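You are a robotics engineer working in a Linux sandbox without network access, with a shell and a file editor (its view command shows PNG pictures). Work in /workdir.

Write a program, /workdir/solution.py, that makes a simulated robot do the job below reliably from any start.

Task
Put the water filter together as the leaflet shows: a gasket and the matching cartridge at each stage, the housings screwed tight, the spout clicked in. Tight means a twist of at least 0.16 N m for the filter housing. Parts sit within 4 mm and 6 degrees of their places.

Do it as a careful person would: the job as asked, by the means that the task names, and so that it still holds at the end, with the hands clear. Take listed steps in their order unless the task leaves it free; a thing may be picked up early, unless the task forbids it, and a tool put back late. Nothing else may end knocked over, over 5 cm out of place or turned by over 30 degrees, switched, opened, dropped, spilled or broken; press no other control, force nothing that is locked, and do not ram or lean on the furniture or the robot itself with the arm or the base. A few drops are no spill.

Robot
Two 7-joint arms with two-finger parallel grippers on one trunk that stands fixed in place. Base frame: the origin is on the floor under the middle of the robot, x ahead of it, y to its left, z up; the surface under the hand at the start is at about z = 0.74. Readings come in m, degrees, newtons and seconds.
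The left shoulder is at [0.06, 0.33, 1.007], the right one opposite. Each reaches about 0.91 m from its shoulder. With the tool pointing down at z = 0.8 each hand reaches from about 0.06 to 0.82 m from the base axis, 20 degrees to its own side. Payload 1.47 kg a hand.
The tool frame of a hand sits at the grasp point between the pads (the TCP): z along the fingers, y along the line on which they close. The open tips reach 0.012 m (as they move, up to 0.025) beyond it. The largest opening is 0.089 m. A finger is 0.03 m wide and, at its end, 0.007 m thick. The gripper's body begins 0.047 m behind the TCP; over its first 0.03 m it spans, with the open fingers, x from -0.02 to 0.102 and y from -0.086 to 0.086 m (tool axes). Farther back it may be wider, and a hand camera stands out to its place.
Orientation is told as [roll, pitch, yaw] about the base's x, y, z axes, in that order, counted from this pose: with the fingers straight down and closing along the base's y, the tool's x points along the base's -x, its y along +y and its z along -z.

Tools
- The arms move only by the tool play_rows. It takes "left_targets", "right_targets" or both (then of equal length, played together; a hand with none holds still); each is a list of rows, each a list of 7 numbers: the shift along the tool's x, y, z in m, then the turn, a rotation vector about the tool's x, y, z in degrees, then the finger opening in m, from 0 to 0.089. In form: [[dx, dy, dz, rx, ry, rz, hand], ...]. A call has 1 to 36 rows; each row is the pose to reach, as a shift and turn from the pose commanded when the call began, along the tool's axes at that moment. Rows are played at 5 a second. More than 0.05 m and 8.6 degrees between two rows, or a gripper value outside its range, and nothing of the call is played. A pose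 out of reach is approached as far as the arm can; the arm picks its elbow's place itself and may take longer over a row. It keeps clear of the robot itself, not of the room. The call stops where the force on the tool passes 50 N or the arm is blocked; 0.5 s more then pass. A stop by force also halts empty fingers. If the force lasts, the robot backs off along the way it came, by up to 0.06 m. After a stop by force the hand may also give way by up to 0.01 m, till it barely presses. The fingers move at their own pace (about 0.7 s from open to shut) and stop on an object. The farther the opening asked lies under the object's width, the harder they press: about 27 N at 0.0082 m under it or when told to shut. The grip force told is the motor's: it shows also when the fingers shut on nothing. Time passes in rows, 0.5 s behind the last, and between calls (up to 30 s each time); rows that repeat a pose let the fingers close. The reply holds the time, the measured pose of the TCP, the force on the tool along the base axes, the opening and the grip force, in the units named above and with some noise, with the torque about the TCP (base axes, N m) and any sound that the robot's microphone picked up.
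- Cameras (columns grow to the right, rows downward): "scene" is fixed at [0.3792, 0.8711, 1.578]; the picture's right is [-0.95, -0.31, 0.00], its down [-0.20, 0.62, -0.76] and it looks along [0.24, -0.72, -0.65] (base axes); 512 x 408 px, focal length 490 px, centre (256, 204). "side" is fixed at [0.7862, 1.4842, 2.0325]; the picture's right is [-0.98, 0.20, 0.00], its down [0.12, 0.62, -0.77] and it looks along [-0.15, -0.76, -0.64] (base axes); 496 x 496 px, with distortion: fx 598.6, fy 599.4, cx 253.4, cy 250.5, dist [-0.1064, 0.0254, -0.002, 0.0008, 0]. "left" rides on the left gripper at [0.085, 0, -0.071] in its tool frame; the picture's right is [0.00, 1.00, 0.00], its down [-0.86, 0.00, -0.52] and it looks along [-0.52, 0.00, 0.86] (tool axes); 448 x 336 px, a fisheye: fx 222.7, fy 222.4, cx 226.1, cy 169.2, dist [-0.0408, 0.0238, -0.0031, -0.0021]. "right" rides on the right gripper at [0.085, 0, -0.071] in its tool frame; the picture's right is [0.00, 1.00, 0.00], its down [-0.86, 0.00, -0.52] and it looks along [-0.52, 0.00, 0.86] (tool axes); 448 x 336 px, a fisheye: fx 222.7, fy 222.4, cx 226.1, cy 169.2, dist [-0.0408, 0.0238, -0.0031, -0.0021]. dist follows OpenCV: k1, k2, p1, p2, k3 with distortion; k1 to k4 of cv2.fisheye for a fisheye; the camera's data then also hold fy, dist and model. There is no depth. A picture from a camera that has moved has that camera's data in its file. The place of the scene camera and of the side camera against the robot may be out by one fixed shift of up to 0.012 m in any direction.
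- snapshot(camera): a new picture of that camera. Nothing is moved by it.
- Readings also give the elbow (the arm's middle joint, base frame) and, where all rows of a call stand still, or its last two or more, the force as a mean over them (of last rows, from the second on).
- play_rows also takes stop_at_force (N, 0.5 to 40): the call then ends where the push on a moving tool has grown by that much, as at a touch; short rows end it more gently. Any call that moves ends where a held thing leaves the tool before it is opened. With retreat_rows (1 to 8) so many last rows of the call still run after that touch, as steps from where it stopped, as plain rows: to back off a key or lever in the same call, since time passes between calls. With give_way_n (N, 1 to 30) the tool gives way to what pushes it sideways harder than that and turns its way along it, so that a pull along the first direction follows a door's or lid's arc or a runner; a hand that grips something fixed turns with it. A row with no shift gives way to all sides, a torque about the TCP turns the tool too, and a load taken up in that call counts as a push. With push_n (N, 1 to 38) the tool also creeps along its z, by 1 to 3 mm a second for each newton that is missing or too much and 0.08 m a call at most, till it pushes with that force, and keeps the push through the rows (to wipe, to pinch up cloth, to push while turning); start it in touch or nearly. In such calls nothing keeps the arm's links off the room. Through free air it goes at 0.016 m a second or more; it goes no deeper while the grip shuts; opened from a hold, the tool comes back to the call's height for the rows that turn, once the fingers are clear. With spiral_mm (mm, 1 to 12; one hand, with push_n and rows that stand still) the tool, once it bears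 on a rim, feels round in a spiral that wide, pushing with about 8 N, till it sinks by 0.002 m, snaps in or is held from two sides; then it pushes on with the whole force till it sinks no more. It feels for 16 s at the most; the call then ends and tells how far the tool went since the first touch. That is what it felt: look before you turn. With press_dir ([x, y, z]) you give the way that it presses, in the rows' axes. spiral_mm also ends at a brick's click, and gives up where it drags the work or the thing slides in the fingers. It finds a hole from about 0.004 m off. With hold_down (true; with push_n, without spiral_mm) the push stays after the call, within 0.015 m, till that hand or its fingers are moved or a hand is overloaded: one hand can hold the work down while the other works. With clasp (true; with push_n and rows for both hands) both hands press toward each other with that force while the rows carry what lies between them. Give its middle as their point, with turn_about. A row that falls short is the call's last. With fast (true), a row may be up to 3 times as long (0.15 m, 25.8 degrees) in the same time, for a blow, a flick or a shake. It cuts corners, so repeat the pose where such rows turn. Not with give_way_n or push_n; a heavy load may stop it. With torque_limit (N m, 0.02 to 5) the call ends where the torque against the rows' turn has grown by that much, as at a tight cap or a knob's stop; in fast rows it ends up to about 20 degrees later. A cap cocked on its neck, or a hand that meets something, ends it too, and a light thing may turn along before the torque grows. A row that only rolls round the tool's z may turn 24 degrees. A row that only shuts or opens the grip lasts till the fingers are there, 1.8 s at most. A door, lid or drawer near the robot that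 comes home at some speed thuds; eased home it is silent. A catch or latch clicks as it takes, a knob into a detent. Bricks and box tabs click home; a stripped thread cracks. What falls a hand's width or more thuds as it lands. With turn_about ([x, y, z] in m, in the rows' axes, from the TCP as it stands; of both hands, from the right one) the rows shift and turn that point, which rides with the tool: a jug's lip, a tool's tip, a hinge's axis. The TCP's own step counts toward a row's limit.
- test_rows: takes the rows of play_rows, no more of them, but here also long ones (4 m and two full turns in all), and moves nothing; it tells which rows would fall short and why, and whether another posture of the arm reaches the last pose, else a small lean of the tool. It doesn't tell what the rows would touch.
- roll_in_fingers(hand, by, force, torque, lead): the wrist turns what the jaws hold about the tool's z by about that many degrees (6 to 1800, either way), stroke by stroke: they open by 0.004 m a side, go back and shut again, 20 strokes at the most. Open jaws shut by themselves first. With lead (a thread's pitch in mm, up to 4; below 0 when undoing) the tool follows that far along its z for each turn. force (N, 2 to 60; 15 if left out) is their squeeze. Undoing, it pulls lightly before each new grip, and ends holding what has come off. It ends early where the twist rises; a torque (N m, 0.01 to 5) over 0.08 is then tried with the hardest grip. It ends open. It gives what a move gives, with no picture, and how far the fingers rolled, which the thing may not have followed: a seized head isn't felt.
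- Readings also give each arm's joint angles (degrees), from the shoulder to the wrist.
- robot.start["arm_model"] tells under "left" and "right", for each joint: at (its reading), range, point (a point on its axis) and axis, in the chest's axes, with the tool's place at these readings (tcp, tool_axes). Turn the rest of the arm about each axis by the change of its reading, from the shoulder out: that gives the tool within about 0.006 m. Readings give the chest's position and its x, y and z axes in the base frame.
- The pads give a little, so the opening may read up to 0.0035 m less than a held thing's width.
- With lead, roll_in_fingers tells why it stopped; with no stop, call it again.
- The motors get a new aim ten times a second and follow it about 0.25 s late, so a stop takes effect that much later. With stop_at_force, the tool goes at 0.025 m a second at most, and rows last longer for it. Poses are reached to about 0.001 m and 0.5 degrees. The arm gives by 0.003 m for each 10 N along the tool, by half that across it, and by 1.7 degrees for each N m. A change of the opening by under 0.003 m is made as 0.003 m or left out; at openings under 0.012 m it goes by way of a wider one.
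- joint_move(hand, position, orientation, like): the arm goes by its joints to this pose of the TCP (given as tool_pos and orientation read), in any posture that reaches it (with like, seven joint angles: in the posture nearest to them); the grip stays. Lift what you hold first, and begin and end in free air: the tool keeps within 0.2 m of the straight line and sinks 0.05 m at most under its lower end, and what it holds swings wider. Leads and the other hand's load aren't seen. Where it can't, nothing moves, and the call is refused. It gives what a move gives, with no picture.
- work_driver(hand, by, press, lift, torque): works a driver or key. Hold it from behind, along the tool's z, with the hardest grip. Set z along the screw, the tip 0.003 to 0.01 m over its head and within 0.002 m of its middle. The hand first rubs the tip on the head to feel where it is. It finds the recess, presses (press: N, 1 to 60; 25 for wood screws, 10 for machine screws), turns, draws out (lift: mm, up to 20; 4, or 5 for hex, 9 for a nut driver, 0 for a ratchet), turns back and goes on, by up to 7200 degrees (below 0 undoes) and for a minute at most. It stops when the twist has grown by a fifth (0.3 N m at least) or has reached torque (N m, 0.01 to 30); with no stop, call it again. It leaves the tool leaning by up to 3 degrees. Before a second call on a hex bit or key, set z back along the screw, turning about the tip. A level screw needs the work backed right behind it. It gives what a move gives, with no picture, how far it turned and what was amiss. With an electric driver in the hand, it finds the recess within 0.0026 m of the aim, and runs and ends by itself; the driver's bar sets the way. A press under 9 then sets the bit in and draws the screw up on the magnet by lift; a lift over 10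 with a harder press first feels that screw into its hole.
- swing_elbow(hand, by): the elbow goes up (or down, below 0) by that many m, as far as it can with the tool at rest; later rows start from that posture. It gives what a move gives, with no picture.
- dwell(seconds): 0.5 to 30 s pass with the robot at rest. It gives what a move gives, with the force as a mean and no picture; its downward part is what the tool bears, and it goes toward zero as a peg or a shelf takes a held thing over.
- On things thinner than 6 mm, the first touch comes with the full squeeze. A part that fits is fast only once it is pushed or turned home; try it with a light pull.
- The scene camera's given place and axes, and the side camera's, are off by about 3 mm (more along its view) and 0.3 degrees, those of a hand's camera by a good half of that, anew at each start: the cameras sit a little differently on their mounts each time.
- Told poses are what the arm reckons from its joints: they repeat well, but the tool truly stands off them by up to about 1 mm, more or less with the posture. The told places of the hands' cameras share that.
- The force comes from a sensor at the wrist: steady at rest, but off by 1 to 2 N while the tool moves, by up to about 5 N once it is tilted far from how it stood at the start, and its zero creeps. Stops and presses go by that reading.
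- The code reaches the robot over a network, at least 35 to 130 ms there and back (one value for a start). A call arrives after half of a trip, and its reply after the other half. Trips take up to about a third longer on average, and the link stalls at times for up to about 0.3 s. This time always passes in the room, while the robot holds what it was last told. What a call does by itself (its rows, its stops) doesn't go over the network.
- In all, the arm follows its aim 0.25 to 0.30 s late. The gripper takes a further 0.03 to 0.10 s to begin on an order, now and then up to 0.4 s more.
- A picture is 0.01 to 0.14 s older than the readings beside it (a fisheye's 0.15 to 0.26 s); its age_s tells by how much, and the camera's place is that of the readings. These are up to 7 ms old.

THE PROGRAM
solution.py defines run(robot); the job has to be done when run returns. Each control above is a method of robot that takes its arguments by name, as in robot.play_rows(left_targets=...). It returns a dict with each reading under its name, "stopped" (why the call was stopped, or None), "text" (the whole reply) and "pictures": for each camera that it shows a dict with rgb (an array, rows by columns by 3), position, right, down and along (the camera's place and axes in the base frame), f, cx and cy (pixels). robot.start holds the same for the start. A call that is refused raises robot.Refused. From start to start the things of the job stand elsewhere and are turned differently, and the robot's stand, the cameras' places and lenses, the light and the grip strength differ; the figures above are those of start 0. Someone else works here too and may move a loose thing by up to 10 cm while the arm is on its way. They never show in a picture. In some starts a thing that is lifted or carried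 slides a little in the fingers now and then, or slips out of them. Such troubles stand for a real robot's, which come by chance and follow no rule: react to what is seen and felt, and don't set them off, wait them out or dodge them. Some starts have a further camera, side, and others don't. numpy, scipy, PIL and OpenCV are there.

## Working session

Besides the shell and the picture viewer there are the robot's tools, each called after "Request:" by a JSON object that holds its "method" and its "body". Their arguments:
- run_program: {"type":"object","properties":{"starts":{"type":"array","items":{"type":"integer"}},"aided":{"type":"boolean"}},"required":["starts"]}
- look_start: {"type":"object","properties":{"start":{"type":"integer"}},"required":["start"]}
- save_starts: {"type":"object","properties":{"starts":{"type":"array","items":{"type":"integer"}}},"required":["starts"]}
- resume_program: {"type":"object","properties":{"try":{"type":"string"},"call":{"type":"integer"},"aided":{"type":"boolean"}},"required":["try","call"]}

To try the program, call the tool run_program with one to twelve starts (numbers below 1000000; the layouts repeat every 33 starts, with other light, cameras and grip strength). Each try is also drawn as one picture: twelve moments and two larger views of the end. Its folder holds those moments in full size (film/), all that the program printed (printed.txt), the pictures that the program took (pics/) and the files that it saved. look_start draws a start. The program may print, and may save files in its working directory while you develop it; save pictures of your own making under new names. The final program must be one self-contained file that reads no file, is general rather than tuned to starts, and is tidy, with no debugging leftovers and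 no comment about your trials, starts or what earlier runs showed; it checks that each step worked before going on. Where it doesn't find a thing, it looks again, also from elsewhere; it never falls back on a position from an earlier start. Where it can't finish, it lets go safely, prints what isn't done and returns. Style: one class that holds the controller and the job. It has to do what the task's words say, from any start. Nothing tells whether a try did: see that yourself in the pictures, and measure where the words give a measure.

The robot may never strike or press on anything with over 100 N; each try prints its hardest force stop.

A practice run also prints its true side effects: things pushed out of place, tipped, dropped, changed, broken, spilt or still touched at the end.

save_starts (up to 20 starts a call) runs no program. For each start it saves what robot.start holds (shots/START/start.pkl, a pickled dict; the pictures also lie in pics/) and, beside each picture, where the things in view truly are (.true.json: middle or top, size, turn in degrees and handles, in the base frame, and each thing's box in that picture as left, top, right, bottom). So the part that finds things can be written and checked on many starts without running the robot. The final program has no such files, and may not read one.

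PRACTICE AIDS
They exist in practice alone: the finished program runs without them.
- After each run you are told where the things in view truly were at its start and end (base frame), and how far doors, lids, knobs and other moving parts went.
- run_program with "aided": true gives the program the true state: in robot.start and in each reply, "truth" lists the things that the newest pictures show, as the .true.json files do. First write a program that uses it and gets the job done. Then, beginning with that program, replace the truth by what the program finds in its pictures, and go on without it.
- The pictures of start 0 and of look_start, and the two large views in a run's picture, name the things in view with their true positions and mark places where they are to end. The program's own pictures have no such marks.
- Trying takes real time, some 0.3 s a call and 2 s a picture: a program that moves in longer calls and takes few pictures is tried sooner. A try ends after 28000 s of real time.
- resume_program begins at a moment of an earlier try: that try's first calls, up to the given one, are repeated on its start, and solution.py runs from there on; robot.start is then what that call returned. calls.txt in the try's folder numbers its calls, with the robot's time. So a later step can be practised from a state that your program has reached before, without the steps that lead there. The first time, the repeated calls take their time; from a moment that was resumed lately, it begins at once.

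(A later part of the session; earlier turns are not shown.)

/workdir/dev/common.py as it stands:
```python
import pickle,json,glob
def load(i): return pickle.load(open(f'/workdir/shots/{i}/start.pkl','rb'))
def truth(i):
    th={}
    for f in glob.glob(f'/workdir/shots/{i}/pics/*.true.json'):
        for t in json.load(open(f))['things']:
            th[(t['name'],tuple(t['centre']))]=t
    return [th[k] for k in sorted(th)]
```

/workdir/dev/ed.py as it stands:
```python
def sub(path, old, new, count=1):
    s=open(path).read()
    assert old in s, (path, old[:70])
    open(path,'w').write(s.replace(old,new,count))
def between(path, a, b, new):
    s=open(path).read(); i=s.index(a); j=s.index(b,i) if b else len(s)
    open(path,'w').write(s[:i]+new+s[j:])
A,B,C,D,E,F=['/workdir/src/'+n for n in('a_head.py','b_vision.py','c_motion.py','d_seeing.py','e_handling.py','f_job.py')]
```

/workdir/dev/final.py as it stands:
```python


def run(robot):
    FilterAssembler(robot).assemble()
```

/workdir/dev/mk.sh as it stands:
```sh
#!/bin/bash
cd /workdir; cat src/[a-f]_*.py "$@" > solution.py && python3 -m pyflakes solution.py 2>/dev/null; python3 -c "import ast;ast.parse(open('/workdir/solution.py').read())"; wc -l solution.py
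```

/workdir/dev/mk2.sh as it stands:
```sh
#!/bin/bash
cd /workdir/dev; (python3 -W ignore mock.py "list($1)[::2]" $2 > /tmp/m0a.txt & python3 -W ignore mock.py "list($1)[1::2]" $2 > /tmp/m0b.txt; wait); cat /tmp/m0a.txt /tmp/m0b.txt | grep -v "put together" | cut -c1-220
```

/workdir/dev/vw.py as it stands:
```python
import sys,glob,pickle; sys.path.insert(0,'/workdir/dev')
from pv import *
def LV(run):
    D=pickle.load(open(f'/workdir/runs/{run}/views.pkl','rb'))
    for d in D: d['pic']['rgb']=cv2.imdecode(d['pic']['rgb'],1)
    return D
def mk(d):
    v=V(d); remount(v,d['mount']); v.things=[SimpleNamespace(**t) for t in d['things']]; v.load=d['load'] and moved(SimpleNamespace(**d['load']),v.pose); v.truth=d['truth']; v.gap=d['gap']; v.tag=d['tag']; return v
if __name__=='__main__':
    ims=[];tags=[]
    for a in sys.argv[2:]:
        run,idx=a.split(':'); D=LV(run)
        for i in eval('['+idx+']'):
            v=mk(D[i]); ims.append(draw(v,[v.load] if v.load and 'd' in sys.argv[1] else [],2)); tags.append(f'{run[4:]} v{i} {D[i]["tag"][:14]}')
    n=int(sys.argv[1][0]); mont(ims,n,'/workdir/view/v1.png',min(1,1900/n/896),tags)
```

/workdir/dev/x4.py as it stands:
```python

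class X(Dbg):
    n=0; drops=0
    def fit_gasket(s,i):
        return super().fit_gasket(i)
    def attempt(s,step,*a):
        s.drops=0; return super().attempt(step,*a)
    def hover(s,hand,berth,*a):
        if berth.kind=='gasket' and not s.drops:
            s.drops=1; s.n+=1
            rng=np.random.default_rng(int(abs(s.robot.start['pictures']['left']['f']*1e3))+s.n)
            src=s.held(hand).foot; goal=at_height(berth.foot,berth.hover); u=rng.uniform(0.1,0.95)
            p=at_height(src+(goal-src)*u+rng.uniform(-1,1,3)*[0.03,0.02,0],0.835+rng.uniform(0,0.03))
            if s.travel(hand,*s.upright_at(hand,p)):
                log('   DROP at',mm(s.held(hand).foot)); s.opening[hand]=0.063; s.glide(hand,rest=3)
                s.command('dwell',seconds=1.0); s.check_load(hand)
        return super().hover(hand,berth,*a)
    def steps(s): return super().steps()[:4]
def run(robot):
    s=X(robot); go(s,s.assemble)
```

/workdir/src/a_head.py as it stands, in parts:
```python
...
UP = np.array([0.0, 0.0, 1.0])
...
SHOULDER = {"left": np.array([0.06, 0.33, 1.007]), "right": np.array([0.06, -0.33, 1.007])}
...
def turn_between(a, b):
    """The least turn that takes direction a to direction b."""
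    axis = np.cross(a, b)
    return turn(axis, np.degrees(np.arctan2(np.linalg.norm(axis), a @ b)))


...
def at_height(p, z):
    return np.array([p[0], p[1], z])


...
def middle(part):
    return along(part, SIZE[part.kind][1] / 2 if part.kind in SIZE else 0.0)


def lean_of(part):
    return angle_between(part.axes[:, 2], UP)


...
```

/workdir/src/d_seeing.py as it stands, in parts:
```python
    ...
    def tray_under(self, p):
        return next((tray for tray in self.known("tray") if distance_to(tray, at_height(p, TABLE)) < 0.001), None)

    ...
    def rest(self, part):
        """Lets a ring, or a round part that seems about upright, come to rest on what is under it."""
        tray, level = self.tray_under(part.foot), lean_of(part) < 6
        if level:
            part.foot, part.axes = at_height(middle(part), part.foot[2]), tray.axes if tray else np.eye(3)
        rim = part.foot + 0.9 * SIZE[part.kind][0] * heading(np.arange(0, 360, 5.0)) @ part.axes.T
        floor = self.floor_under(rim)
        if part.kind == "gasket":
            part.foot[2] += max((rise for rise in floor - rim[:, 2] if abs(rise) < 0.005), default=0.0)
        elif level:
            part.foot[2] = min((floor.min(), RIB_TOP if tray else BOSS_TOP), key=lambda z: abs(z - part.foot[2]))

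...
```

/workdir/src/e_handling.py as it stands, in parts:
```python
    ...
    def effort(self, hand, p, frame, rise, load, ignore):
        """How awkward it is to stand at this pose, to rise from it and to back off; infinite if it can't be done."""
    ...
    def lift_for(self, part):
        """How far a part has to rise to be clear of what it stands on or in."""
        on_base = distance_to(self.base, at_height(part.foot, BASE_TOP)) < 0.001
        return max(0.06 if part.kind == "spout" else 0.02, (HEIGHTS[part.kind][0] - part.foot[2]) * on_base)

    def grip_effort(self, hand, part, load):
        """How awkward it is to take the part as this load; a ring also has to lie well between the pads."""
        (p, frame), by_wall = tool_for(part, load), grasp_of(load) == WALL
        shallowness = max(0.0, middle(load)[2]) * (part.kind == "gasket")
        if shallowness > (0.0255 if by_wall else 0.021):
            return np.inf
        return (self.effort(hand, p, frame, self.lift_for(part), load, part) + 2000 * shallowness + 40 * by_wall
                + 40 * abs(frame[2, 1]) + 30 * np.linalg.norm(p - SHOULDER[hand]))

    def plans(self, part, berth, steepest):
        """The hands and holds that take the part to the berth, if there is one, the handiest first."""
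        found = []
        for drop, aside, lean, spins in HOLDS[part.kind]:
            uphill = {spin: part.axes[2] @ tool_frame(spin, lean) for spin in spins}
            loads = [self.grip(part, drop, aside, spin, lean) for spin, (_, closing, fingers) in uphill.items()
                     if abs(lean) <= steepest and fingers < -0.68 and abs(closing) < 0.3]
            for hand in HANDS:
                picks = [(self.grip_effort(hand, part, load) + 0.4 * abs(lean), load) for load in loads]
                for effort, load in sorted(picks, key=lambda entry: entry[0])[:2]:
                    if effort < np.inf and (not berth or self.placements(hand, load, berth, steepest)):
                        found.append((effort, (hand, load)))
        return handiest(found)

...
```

View /workdir/view/v1.png

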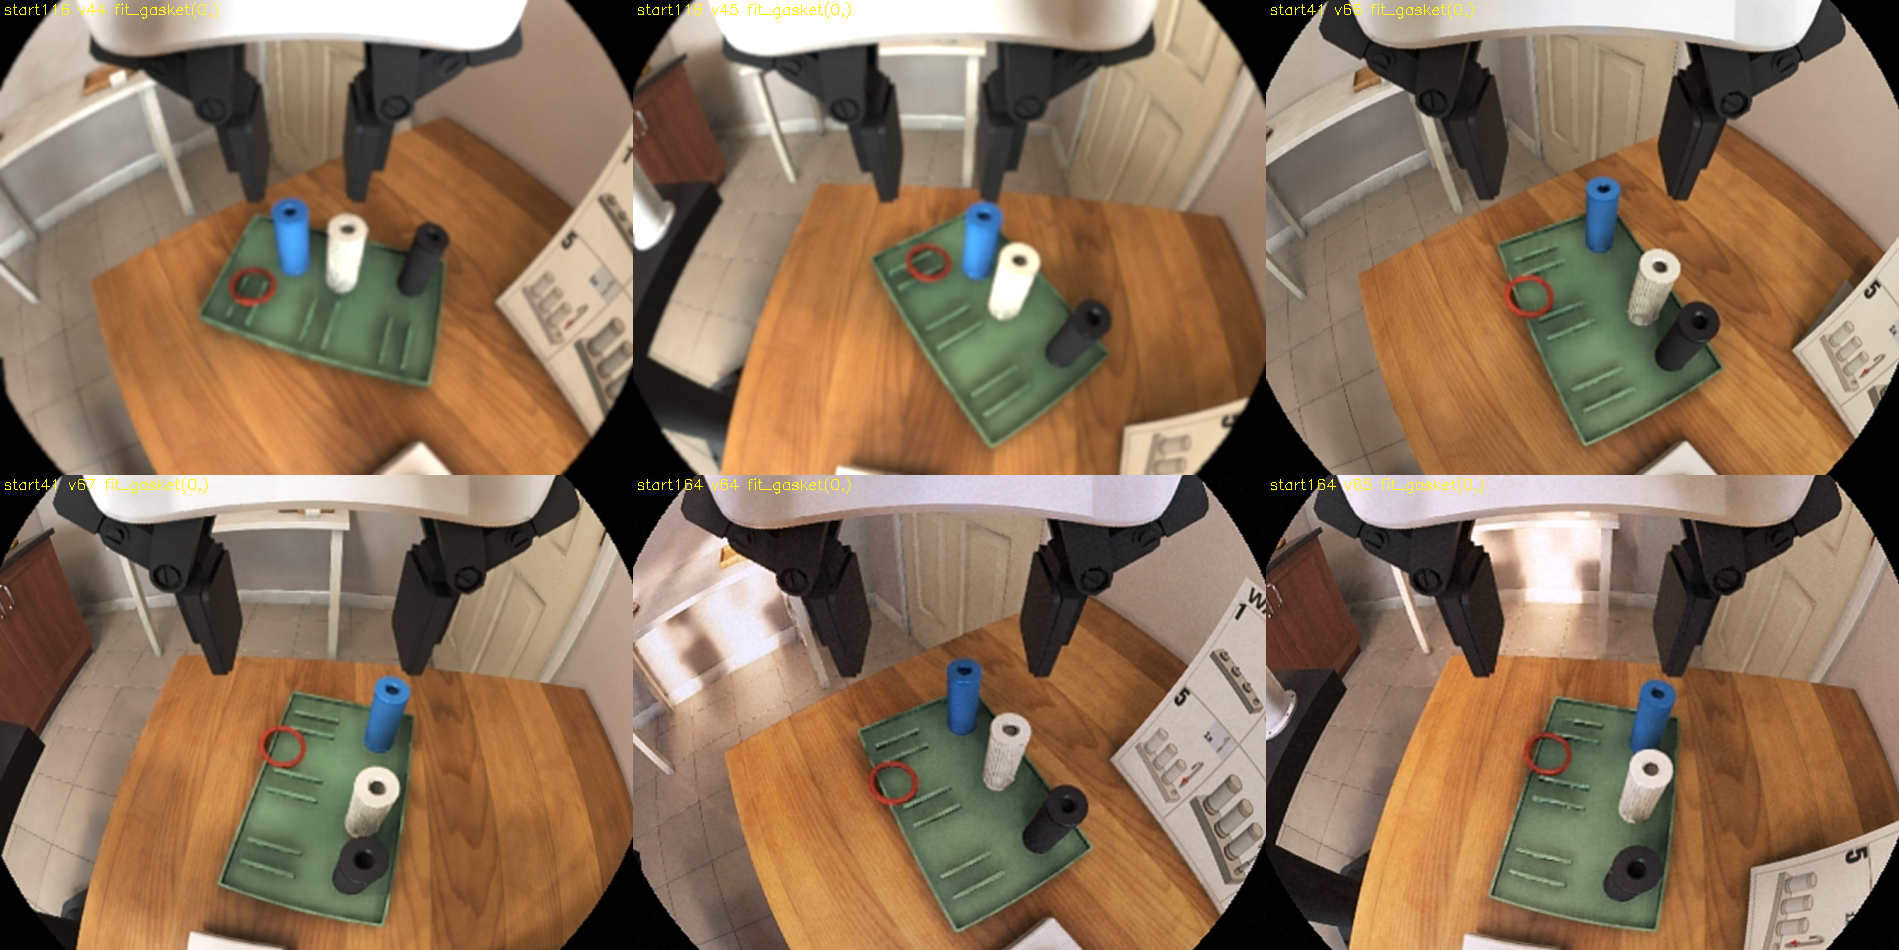

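```bash
cd /workdir/dev && python3 - <<'E'
from ed import *
between(D,"        tray, level = self.tray_under(part.foot)","        rim = part.foot",'''        tray, level = self.tray_under(part.foot), lean_of(part) < 6
        square = tray.axes if tray else np.eye(3)
        if level:
            part.foot, part.axes = at_height(middle(part), part.foot[2]), square
''')
sub(D,'''        if part.kind == "gasket":
            part.foot[2] +=''','''        if part.kind == "gasket":
            part.axes = turn_between(UP, part.axes[:, 2]) @ square
            part.foot[2] +=''')
between(E,"        if shallowness > (0.0255","    def plans(",'''        if shallowness > 0.029:
            return np.inf
        doubt = 2000 * shallowness + 40 * by_wall + 100 * (shallowness > (0.026 if by_wall else 0.021))
        return (self.effort(hand, p, frame, self.lift_for(part), load, part) + doubt
                + 40 * abs(frame[2, 1]) + 30 * np.linalg.norm(p - SHOULDER[hand]))

''')
E
python3 -W ignore q20.py drop > /tmp/a.txt 2>&1 ; cat /tmp/a.txt; ./mk2.sh "range(0,33,2)" 1
```

```text
025 116 38 0.751 11 True False [ -0.4  -0.8  -0.0] 11.7 cpu 0.4 14 ['lW lean 8 d 24.2', 'lW lean 16 d 25.0', 'lW lean 8 d 25.5']
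025 116 45 0.751 11 True False [ -0.9  -1.5   0.0] 11.9 cpu 0.3 7 ['lW lean 16 d 27.7', 'lW lean 8 d 28.7', 'lW lean 16 d 27.0']
031 154 36 0.742 0 True False [ -0.8   0.4   0.0] 0.0 cpu 0.8 14 ['lW lean 0 d 25.0', 'lW lean 0 d 25.0', 'lW lean 0 d 25.0']
031 178 25 0.742 180 True False [ -0.7   1.5  -0.0] 0.0 cpu 1.0 28 ['rW lean 0 d 25.0', 'rW lean 0 d 25.0', 'rW lean 0 d 25.0']
031 178 32 0.742 180 True False [ -0.3   1.8  -0.0] 0.0 cpu 1.1 28 ['rW lean 0 d 25.0', 'rW lean 0 d 25.0', 'rW lean 0 d 25.0']
031 178 60 0.742 180 True False [ -0.7   1.7  -0.0] 0.0 cpu 1.0 28 ['rW lean 0 d 25.0', 'rW lean 0 d 25.0', 'rW lean 0 d 25.0']
036 0 60 0.754 2 True False [  0.2   0.8   1.0] 0.0 cpu 0.7 19 ['lW lean 0 d 18.0', 'lW lean 0 d 18.0', 'lW lean 0 d 18.0']
036 154 38 0.755 1 True False [  0.4  -0.2   0.0] 0.0 cpu 0.6 15 ['lW lean 0 d 18.0', 'lW lean 0 d 18.0', 'lW lean 0 d 18.0']
036 154 45 0.754 178 True False [ -1.2  -0.3   1.0] 0.0 cpu 0.5 13 ['lW lean 0 d 18.0', 'lW lean 0 d 18.0', 'lW lean 0 d 18.0']
036 154 45 0.754 178 True False [ -1.2  -0.3   1.0] 0.0 cpu 0.6 13 ['lW lean 0 d 18.0', 'lW lean 0 d 18.0', 'lW lean 0 d 18.0']
036 164 60 0.752 12 True False [  1.3   0.1   1.2] 10.3 cpu 0.5 12 ['lW lean 0 d 25.4', 'lW lean 0 d 25.0', 'lW lean 0 d 25.4']
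036 164 65 0.752 12 True False [  1.0  -0.1   1.3] 10.3 cpu 0.4 12 ['lW lean 0 d 25.8', 'lW lean 0 d 25.4', 'lW lean 0 d 25.3']
036 17 32 0.784 19 True False [ -1.0   0.9   0.4] 16.8 cpu 0.2 4 ['rO lean 0 d 22.0', 'lO lean 4 d 22.0', 'rO lean 0 d 22.0']
036 17 49 0.755 1 True False [ -0.9  -0.7  -0.0] 0.0 cpu 0.5 14 ['lW lean 0 d 18.0', 'lW lean 0 d 18.0', 'lW lean 0 d 18.0']
036 178 25 0.784 19 True False [ -1.2   0.9   1.1] 18.2 cpu 0.2 5 ['lO lean 0 d 22.0', 'lO lean 4 d 22.0', 'lO lean 8 d 22.0']
036 178 60 0.755 1 True False [  0.5  -1.4  -0.0] 0.0 cpu 0.6 16 ['lW lean 0 d 18.0', 'lW lean 0 d 18.0', 'lW lean 0 d 18.0']
036 41 62 0.752 12 True False [ -0.7  -1.1   1.0] 10.1 cpu 0.5 12 ['lW lean 0 d 25.5', 'lW lean 0 d 25.5', 'lW lean 0 d 24.9']
036 41 67 0.752 12 True False [ -0.9  -1.1   1.0] 11.4 cpu 0.5 12 ['lW lean 0 d 25.5', 'lW lean 0 d 25.4', 'lW lean 0 d 25.4']
0 [] t 667 cpu 9 gL:4 gL:0 gL:0 mL:10 cL:10 sL:10 hR:18 hL:0 hR:10 hL:0 hR:0 hR:0 sR:2
4 [-105] t 701 cpu 14 gL:0 gL:0 gL:0 mL:0 cL:0 sL:0 hR:10 RELAY(10) hL:0 hL:0 hR:18 hL:0 hR:0 RELAY(89) hL:0 hL:0 sR:2
8 [] t 676 cpu 14 gL:0 gL:0 gL:0 mL:10 cL:0 sL:0 hR:10 RELAY(10) hL:0 hL:0 hR:18 hL:0 hR:10 hL:0 sR:2
12 [] t 649 cpu 9 gL:8 gL:0 gL:0 mL:18 cL:0 sL:0 hR:10 hL:0 hR:0 hR:0 hR:0 hR:0 sR:2
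16 [] t 652 cpu 10 gL:0 gL:0 gL:0 mL:0 cL:0 sL:0 hR:25 hL:0 hR:18 hL:0 hR:10 hR:0 sR:2
20 [] t 663 cpu 9 gL:4 gL:0 gL:0 mL:10 cL:0 sL:0 hR:18 hL:0 hR:10 hL:0 hR:10 hR:0 sR:2
24 [] t 654 cpu 8 gL:4 gL:0 gL:0 mL:10 cL:0 sL:10 hR:18 hL:0 hR:10 hL:0 hR:0 hR:0 sR:2
28 [9, 94] t 705 cpu 11 gL:4 gL:0 gL:0 mL:10 cL:0 sL:0 hR:18 hL:0 hR:0 RELAY(89) hR:10 hL:0 hR:30 RELAY(60) hR:0 hR:0 sR:2
32 [72] t 672 cpu 9 gL:8 gL:0 gL:0 mL:18 cL:0 sL:0 hR:10 hL:0 hR:10 hR:0 hR:0 RELAY(89) hR:0 hR:0 sR:2
2 [89] t 712 cpu 12 gL:0 gL:0 gL:0 mL:10 cL:0 sL:0 hR:0 RELAY(0) hL:0 hL:0 hR:18 hL:0 hR:0 RELAY(89) hL:0 hL:0 sR:2
6 [] t 657 cpu 10 gL:4 gL:0 gL:0 mL:10 cL:10 sL:10 hR:18 hL:0 hR:10 hL:0 hR:0 hR:0 sR:2
10 [] t 651 cpu 10 gL:4 gL:0 gL:0 mL:10 cL:0 sL:0 hR:18 hL:0 hR:10 hL:0 hR:0 hR:0 sR:2
14 [] t 661 cpu 10 gL:4 gL:0 gL:0 mL:10 cL:0 sL:0 hR:18 hL:0 hR:10 hL:0 hR:10 hR:0 sR:2
18 [-115] t 690 cpu 10 gL:8 gL:0 gL:0 mL:18 cL:0 sL:0 hR:10 hL:0 hR:0 hR:0 hR:0 RELAY(89) hR:0 hR:0 sR:2
22 [-112] t 677 cpu 9 gL:4 gL:0 gL:0 mL:10 cL:0 sL:10 hR:18 hL:0 hR:10 hL:0 hR:15 RELAY(75) hR:0 hR:0 sR:2
26 [7] t 694 cpu 9 gL:4 gL:0 gL:0 mL:10 cL:10 sL:10 hR:18 hL:0 hR:10 hL:0 hR:0 RELAY(89) hR:0 hR:0 sR:2
30 [-155, -10] t 704 cpu 10 gL:4 gL:0 gL:0 mL:10 cL:0 sL:0 hR:18 hL:0 hR:0 RELAY(89) hR:10 hL:0 hR:33 RELAY(60) hR:0 hR:0 sR:2
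```

```bash
cd /workdir && dev/mk.sh dev/final.py && python3 dev/lint.py; dev/mk.sh dev/dbg3.py dev/x4.py
```

```text
1565 solution.py
unused run
no such set() unused set()
long lines 0
1655 solution.py
```

Request:
{"method": "run_program", "body": {"starts": [178,164,17,41,0,154], "aided": true}}

```text
start 178: the program ran to its end; ended at 305 s after 219 calls; force stops 0; side effects: none; picture: runs/038_start178/film.png
truly, at the start (base frame, m): rubber gasket middle [0.663, 0.404, 0.755], turned -90.0 degrees; sediment cartridge middle [0.734, 0.283, 0.791], turned -45.0 degrees; rubber gasket middle [0.663, 0.316, 0.755], turned -90.0 degrees; carbon cartridge middle [0.747, 0.228, 0.791], turned -90.0 degrees; rubber gasket middle [0.663, 0.228, 0.755], turned -90.0 degrees; mineral cartridge middle [0.747, 0.404, 0.791], turned -90.0 degrees; filter housing middle [0.726, -0.231, 0.773], turned -173.0 degrees; filter housing middle [0.737, -0.33, 0.804], turned -91.0 degrees; filter housing middle [0.692, -0.432, 0.773], turned 175.0 degrees; gooseneck spout middle [0.628, -0.284, 0.837], turned -91.0 degrees
truly, at the end (base frame, m): rubber gasket middle [0.644, 0.106, 0.775], turned -110.0 degrees; sediment cartridge middle [0.734, 0.283, 0.791], turned -45.0 degrees; rubber gasket middle [0.645, -0.07, 0.775], turned -15.0 degrees; carbon cartridge middle [0.747, 0.228, 0.791], turned -90.0 degrees; rubber gasket middle [0.644, 0.017, 0.775], turned -93.0 degrees; mineral cartridge middle [0.747, 0.404, 0.791], turned -90.0 degrees; filter housing middle [0.726, -0.231, 0.773], turned -173.0 degrees; filter housing middle [0.737, -0.33, 0.804], turned -91.0 degrees; filter housing middle [0.692, -0.432, 0.773], turned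 175.0 degrees; gooseneck spout middle [0.628, -0.284, 0.837], turned -91.0 degrees
Trouble: the gasket slipped out of the fingers.
Trouble: the gasket slipped out of the fingers.
The water filter is put together.

start 164: the program ran to its end; ended at 423 s after 303 calls; force stops 0; side effects: none; picture: runs/038_start164/film.png
truly, at the start (base frame, m): rubber gasket middle [0.68, 0.355, 0.755], turned -97.0 degrees; sediment cartridge middle [0.753, 0.258, 0.791], turned -97.0 degrees; rubber gasket middle [0.67, 0.267, 0.755], turned -97.0 degrees; carbon cartridge middle [0.743, 0.17, 0.791], turned -97.0 degrees; rubber gasket middle [0.66, 0.18, 0.755], turned -97.0 degrees; mineral cartridge middle [0.763, 0.345, 0.791], turned -97.0 degrees; filter housing middle [0.746, -0.312, 0.804], turned -86.0 degrees; filter housing middle [0.695, -0.417, 0.773], turned 61.0 degrees; filter housing middle [0.757, -0.488, 0.804], turned -86.0 degrees; gooseneck spout middle [0.638, -0.363, 0.837], turned -86.0 degrees
truly, at the end (base frame, m): rubber gasket middle [0.644, 0.057, 0.775], turned -120.0 degrees; sediment cartridge middle [0.754, 0.258, 0.791], turned -97.0 degrees; rubber gasket middle [0.645, -0.12, 0.775], turned -150.0 degrees; carbon cartridge middle [0.744, 0.17, 0.791], turned -97.0 degrees; rubber gasket middle [0.645, -0.032, 0.775], turned -102.0 degrees; mineral cartridge middle [0.764, 0.345, 0.791], turned -97.0 degrees; filter housing middle [0.746, -0.312, 0.804], turned -86.0 degrees; filter housing middle [0.695, -0.417, 0.773], turned 61.0 degrees; filter housing middle [0.757, -0.488, 0.804], turned -86.0 degrees; gooseneck spout middle [0.638, -0.363, 0.837], turned -86.0 degrees
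Trouble: the gasket slipped out of the fingers.
Trouble: the gasket slipped out of the fingers.
The water filter is put together.

start 17: the program ran to its end; ended at 395 s after 283 calls; force stops 0; side effects: none; picture: runs/038_start17/film.png
truly, at the start (base frame, m): rubber gasket middle [0.663, 0.304, 0.755], turned -90.0 degrees; sediment cartridge middle [0.728, 0.213, 0.791], turned 10.0 degrees; rubber gasket middle [0.663, 0.216, 0.755], turned -90.0 degrees; carbon cartridge middle [0.747, 0.128, 0.791], turned -90.0 degrees; rubber gasket middle [0.663, 0.128, 0.755], turned -90.0 degrees; mineral cartridge middle [0.732, 0.274, 0.791], turned -4.0 degrees; filter housing middle [0.756, -0.365, 0.804], turned -95.0 degrees; filter housing middle [0.749, -0.453, 0.804], turned -95.0 degrees; filter housing middle [0.741, -0.541, 0.804], turned -95.0 degrees; gooseneck spout middle [0.643, -0.4, 0.837], turned -95.0 degrees; parts tray middle [0.705, 0.216, 0.746], turned -90.0 degrees; filter base middle [0.645, -0.112, 0.772], turned -90.0 degrees
truly, at the end (base frame, m): rubber gasket middle [0.645, 0.005, 0.775], turned -121.0 degrees; sediment cartridge middle [0.728, 0.213, 0.791], turned 10.0 degrees; rubber gasket middle [0.645, -0.169, 0.775], turned -119.0 degrees; carbon cartridge middle [0.747, 0.128, 0.791], turned -90.0 degrees; rubber gasket middle [0.644, -0.083, 0.775], turned -93.0 degrees; mineral cartridge middle [0.732, 0.274, 0.791], turned -4.0 degrees; filter housing middle [0.756, -0.365, 0.804], turned -95.0 degrees; filter housing middle [0.749, -0.453, 0.804], turned -95.0 degrees; filter housing middle [0.741, -0.541, 0.804], turned -95.0 degrees; gooseneck spout middle [0.643, -0.4, 0.837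], turned -95.0 degrees
Trouble: the gasket slipped out of the fingers.
Trouble: the gasket slipped out of the fingers.
The water filter is put together.

start 41: the program ran to its end; ended at 403 s after 292 calls; force stops 0; side effects: none; picture: runs/038_start41/film.png
truly, at the start (base frame, m): rubber gasket middle [0.692, 0.515, 0.755], turned -99.0 degrees; sediment cartridge middle [0.755, 0.39, 0.791], turned -148.0 degrees; rubber gasket middle [0.678, 0.429, 0.755], turned -99.0 degrees; carbon cartridge middle [0.746, 0.328, 0.791], turned -99.0 degrees; rubber gasket middle [0.663, 0.342, 0.755], turned -99.0 degrees; mineral cartridge middle [0.775, 0.502, 0.791], turned -99.0 degrees; filter housing middle [0.75, -0.16, 0.804], turned -94.0 degrees; filter housing middle [0.744, -0.248, 0.804], turned -94.0 degrees; filter housing middle [0.737, -0.336, 0.804], turned -94.0 degrees; gooseneck spout middle [0.637, -0.196, 0.837], turned -94.0 degrees; filter base middle [0.645, 0.088, 0.772], turned -90.0 degrees; parts tray middle [0.714, -0.246, 0.759], turned -94.0 degrees
truly, at the end (base frame, m): rubber gasket middle [0.646, 0.206, 0.775], turned -128.0 degrees; sediment cartridge middle [0.756, 0.391, 0.791], turned -149.0 degrees; rubber gasket middle [0.645, 0.03, 0.775], turned -150.0 degrees; carbon cartridge middle [0.746, 0.328, 0.791], turned -100.0 degrees; rubber gasket middle [0.645, 0.117, 0.775], turned -101.0 degrees; mineral cartridge middle [0.776, 0.502, 0.791], turned -100.0 degrees; filter housing middle [0.75, -0.16, 0.804], turned -94.0 degrees; filter housing middle [0.744, -0.248, 0.804], turned -94.0 degrees; filter housing middle [0.737, -0.336, 0.804], turned -94.0 degrees; gooseneck spout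 middle [0.637, -0.196, 0.837], turned -94.0 degrees
Trouble: the gasket slipped out of the fingers.
Trouble: the gasket slipped out of the fingers.
The water filter is put together.

start 0: the program ran to its end; ended at 385 s after 277 calls; force stops 0; side effects: none; picture: runs/038_start0/film.png
truly, at the start (base frame, m): rubber gasket middle [0.667, 0.41, 0.755], turned -85.0 degrees; sediment cartridge middle [0.775, 0.302, 0.791], turned 160.0 degrees; rubber gasket middle [0.675, 0.322, 0.755], turned -85.0 degrees; carbon cartridge middle [0.767, 0.243, 0.791], turned -85.0 degrees; rubber gasket middle [0.684, 0.235, 0.755], turned -85.0 degrees; mineral cartridge middle [0.756, 0.437, 0.791], turned -18.0 degrees; filter housing middle [0.745, -0.277, 0.804], turned -84.0 degrees; filter housing middle [0.754, -0.364, 0.804], turned -84.0 degrees; filter housing middle [0.689, -0.474, 0.804], turned -34.0 degrees; gooseneck spout middle [0.64, -0.332, 0.837], turned -84.0 degrees; filter base middle [0.645, -0.012, 0.772], turned -90.0 degrees; parts tray middle [0.724, -0.367, 0.759], turned -84.0 degrees
truly, at the end (base frame, m): rubber gasket middle [0.645, 0.105, 0.775], turned -107.0 degrees; sediment cartridge middle [0.775, 0.302, 0.791], turned 160.0 degrees; rubber gasket middle [0.645, -0.069, 0.775], turned -45.0 degrees; carbon cartridge middle [0.767, 0.243, 0.791], turned -85.0 degrees; rubber gasket middle [0.644, 0.017, 0.775], turned -105.0 degrees; mineral cartridge middle [0.756, 0.437, 0.791], turned -18.0 degrees; filter housing middle [0.745, -0.277, 0.804], turned -84.0 degrees; filter housing middle [0.754, -0.364, 0.804], turned -84.0 degrees; filter housing middle [0.689, -0.474, 0.804], turned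 -34.0 degrees; gooseneck spout middle [0.64, -0.332, 0.837], turned -84.0 degrees
Trouble: the gasket slipped out of the fingers.
Trouble: the gasket slipped out of the fingers.
The water filter is put together.

start 154: the program ran to its end; ended at 407 s after 292 calls; force stops 0; side effects: none; picture: runs/038_start154/film.png
truly, at the start (base frame, m): rubber gasket middle [0.663, 0.404, 0.755], turned -90.0 degrees; sediment cartridge middle [0.768, 0.352, 0.791], turned 8.0 degrees; rubber gasket middle [0.663, 0.316, 0.755], turned -90.0 degrees; carbon cartridge middle [0.726, 0.297, 0.791], turned -9.0 degrees; rubber gasket middle [0.663, 0.228, 0.755], turned -90.0 degrees; mineral cartridge middle [0.747, 0.404, 0.791], turned -90.0 degrees; filter housing middle [0.765, -0.276, 0.804], turned -107.0 degrees; filter housing middle [0.685, -0.356, 0.773], turned 18.0 degrees; filter housing middle [0.647, -0.43, 0.804], turned -79.0 degrees; gooseneck spout middle [0.647, -0.286, 0.837], turned -107.0 degrees
truly, at the end (base frame, m): rubber gasket middle [0.644, 0.105, 0.775], turned -111.0 degrees; sediment cartridge middle [0.768, 0.352, 0.791], turned 8.0 degrees; rubber gasket middle [0.645, -0.069, 0.775], turned -105.0 degrees; carbon cartridge middle [0.726, 0.297, 0.791], turned -9.0 degrees; rubber gasket middle [0.645, 0.018, 0.775], turned -97.0 degrees; mineral cartridge middle [0.747, 0.404, 0.791], turned -90.0 degrees; filter housing middle [0.765, -0.276, 0.804], turned -107.0 degrees; filter housing middle [0.685, -0.356, 0.773], turned 18.0 degrees; filter housing middle [0.647, -0.43, 0.804], turned -79.0 degrees; gooseneck spout middle [0.647, -0.286, 0.837], turned -107.0 degrees
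Trouble: the gasket slipped out of the fingers.
Trouble: the gasket slipped out of the fingers.
The water filter is put together.
```

```bash
cd /workdir && grep -h "grip \|!!\|STOP\|leant\|DROP" runs/038_*/log.txt | cut -c1-150 | grep -v "grip left gasket lean" ; sed -n '/fit_gasket(0/,$p' runs/038_start41/log.txt | cut -c1-170
```

```text
   DROP at [653.5 26.5 858.2]
!! Trouble: the gasket slipped out of the fingers.
   DROP at [636.5 377.4 838.0]
!! Trouble: the gasket slipped out of the fingers.
   359/259 grip left gasket's wall lean 0 twist 76 gap 0.0112 27.2 miss [-0.0 0.4 -1.9] Fz -0.3
!! The water filter is put together.
   DROP at [647.4 23.7 859.5]
!! Trouble: the gasket slipped out of the fingers.
   DROP at [634.5 370.8 837.7]
!! Trouble: the gasket slipped out of the fingers.
   362/259 grip left gasket's wall lean 0 twist 71 gap 0.0109 28.1 miss [0.5 -0.2 -2.6] Fz 0.3
!! The water filter is put together.
   DROP at [645.9 -25.0 857.9]
!! Trouble: the gasket slipped out of the fingers.
   DROP at [647.1 323.0 838.0]
!! Trouble: the gasket slipped out of the fingers.
   375/269 grip left gasket's wall lean 0 twist 84 gap 0.0099 27.6 miss [-0.1 0.4 -2.1] Fz 2.5
!! The water filter is put together.
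   DROP at [645.8 -74.3 858.1]
!! Trouble: the gasket slipped out of the fingers.
   DROP at [632.2 271.1 836.4]
!! Trouble: the gasket slipped out of the fingers.
   367/263 grip left gasket's wall lean 0 twist 81 gap 0.0112 22.6 miss [-0.3 0.3 -2.5] Fz 0.3
!! The water filter is put together.
   DROP at [646.8 22.9 858.3]
!! Trouble: the gasket slipped out of the fingers.
   DROP at [632.9 371.0 838.3]
!! Trouble: the gasket slipped out of the fingers.
   268/192 grip left gasket's wall lean 0 twist 71 gap 0.0108 19.5 miss [0.0 -0.2 -2.7] Fz 0.4
!! The water filter is put together.
   DROP at [647.0 129.7 858.4]
!! Trouble: the gasket slipped out of the fingers.
   DROP at [657.7 482.7 837.1]
!! Trouble: the gasket slipped out of the fingers.
   357/259 grip left gasket's wall lean 10 twist 114 gap 0.0111 21.6 miss [-0.2 -0.1 -2.3] Fz -0.3
!! The water filter is put together.
296/210 fit_gasket(0,) cpu 36
     v54 gasket OK 1 ev 0.99 0.85 0.99 sc 1.34 [692.5 516.3 755.0] err [0.5 1.3 -0.0] tilt 0.0/0
     v55 gasket OK 1 ev 0.99 0.77 0.99 sc 1.26 [692.2 516.2 755.0] err [0.2 1.2 -0.0] tilt 0.0/0
   314/224 grip left gasket lean 0 twist 334 gap 0.0332 1.8 miss [0.1 -0.3 0.4] Fz 1.5
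   DROP at [657.7 482.7 837.1]
!! Trouble: the gasket slipped out of the fingers.
     v57 gasket NO 2 ev 0.77 0.34 0.00 sc 0.34 [646.1 205.6 779.3] err [1.1 88.6 4.3] tilt 13.0/0
   334/237 scan (0.35,) {}
     v60 tray OK 3 ev 0.94 0.93 0.90 sc 1.38 [719.1 421.5 740.0] err [0.1 -0.5 0.0] tilt 0.0/0 yaw -9.6/-9.0
     v60 sediment OK 3 ev 0.99 0.92 0.66 sc 1.25 [755.2 390.1 791.5] err [-0.8 0.1 0.5] tilt 0.0/0
     v60 carbon OK 3 ev 0.99 0.90 0.71 sc 1.25 [745.6 328.1 791.5] err [-0.4 0.1 0.5] tilt 0.0/0
     v60 mineral OK 3 ev 0.99 0.95 0.88 sc 1.40 [774.8 500.9 791.5] err [-0.2 -1.1 0.5] tilt 0.0/0
     v60 gasket OK 3 ev 0.99 0.80 0.99 sc 1.29 [656.8 477.2 753.1] err [-0.2 -0.8 1.1] tilt 10.6/12
     v61 gasket OK 1 ev 0.99 0.84 0.99 sc 1.33 [657.9 478.0 753.1] err [0.9 0.0 1.1] tilt 10.6/12
     v62 gasket OK 1 ev 0.95 0.79 0.99 sc 1.28 [658.3 477.6 753.1] err [1.3 -0.4 1.1] tilt 10.6/12
   357/259 grip left gasket's wall lean 10 twist 114 gap 0.0111 21.6 miss [-0.2 -0.1 -2.3] Fz -0.3
     v63 base OK 1 ev 0.44 0.97 0.88 sc 1.41 [644.8 88.8 740.0] err [-0.2 0.8 0.0] tilt 0.0/0 yaw -0.1/0.0
       fit_load v64 3 5 score 1.35 err [-0.2 -0.9 1.8] tilt 0.3/0
     in hand change True [0.2 -0.9 -3.1] [-0.  -0.4  0. ]
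   378/274 lower to [802.0] got [644.7 206.7 802.1] F [-0.1, -0.2, -0.3] gap 0.0111 21.5 lean 0 twist 117
     v65 gasket OK 1 ev 0.81 0.98 0.97 sc 1.47 [643.6 208.0 781.6] err [0.6 1.0 -1.4] tilt 15.3/16
     v67 base OK 1 ev 0.39 0.96 0.83 sc 1.38 [644.4 88.8 740.0] err [-0.6 0.8 0.0] tilt 0.0/0 yaw -0.2/0.0
     v68 gasket OK 1 ev 0.70 0.80 0.73 sc 1.17 [646.1 206.0 774.6] err [0.1 -0.0 -0.4] tilt 1.1/0
399/290 clear_hands(<bound method Dbg.set_down of <<run_path>.X object at 0x7f34ecc39550>>,) cpu 42
!! The water filter is put together.
403/292 real 423
```

```bash
cd /workdir && rm -rf src_039 && cp -r src src_039 && dev/mk.sh dev/final.py && python3 dev/lint.py; tail -8 solution.py
```

```text
1565 solution.py
unused run
no such set() unused set()
long lines 0
        if not any(self.attempt(self.clear_hands, put_away) for put_away in (self.set_down, self.lay_down)):
            steps.append(("take the hands clear",))
        left_over = ", ".join(step[0] for step in steps)
        print(f"Not done: {left_over}." if steps else "The water filter is put together.")


def run(robot):
    FilterAssembler(robot).assemble()
```

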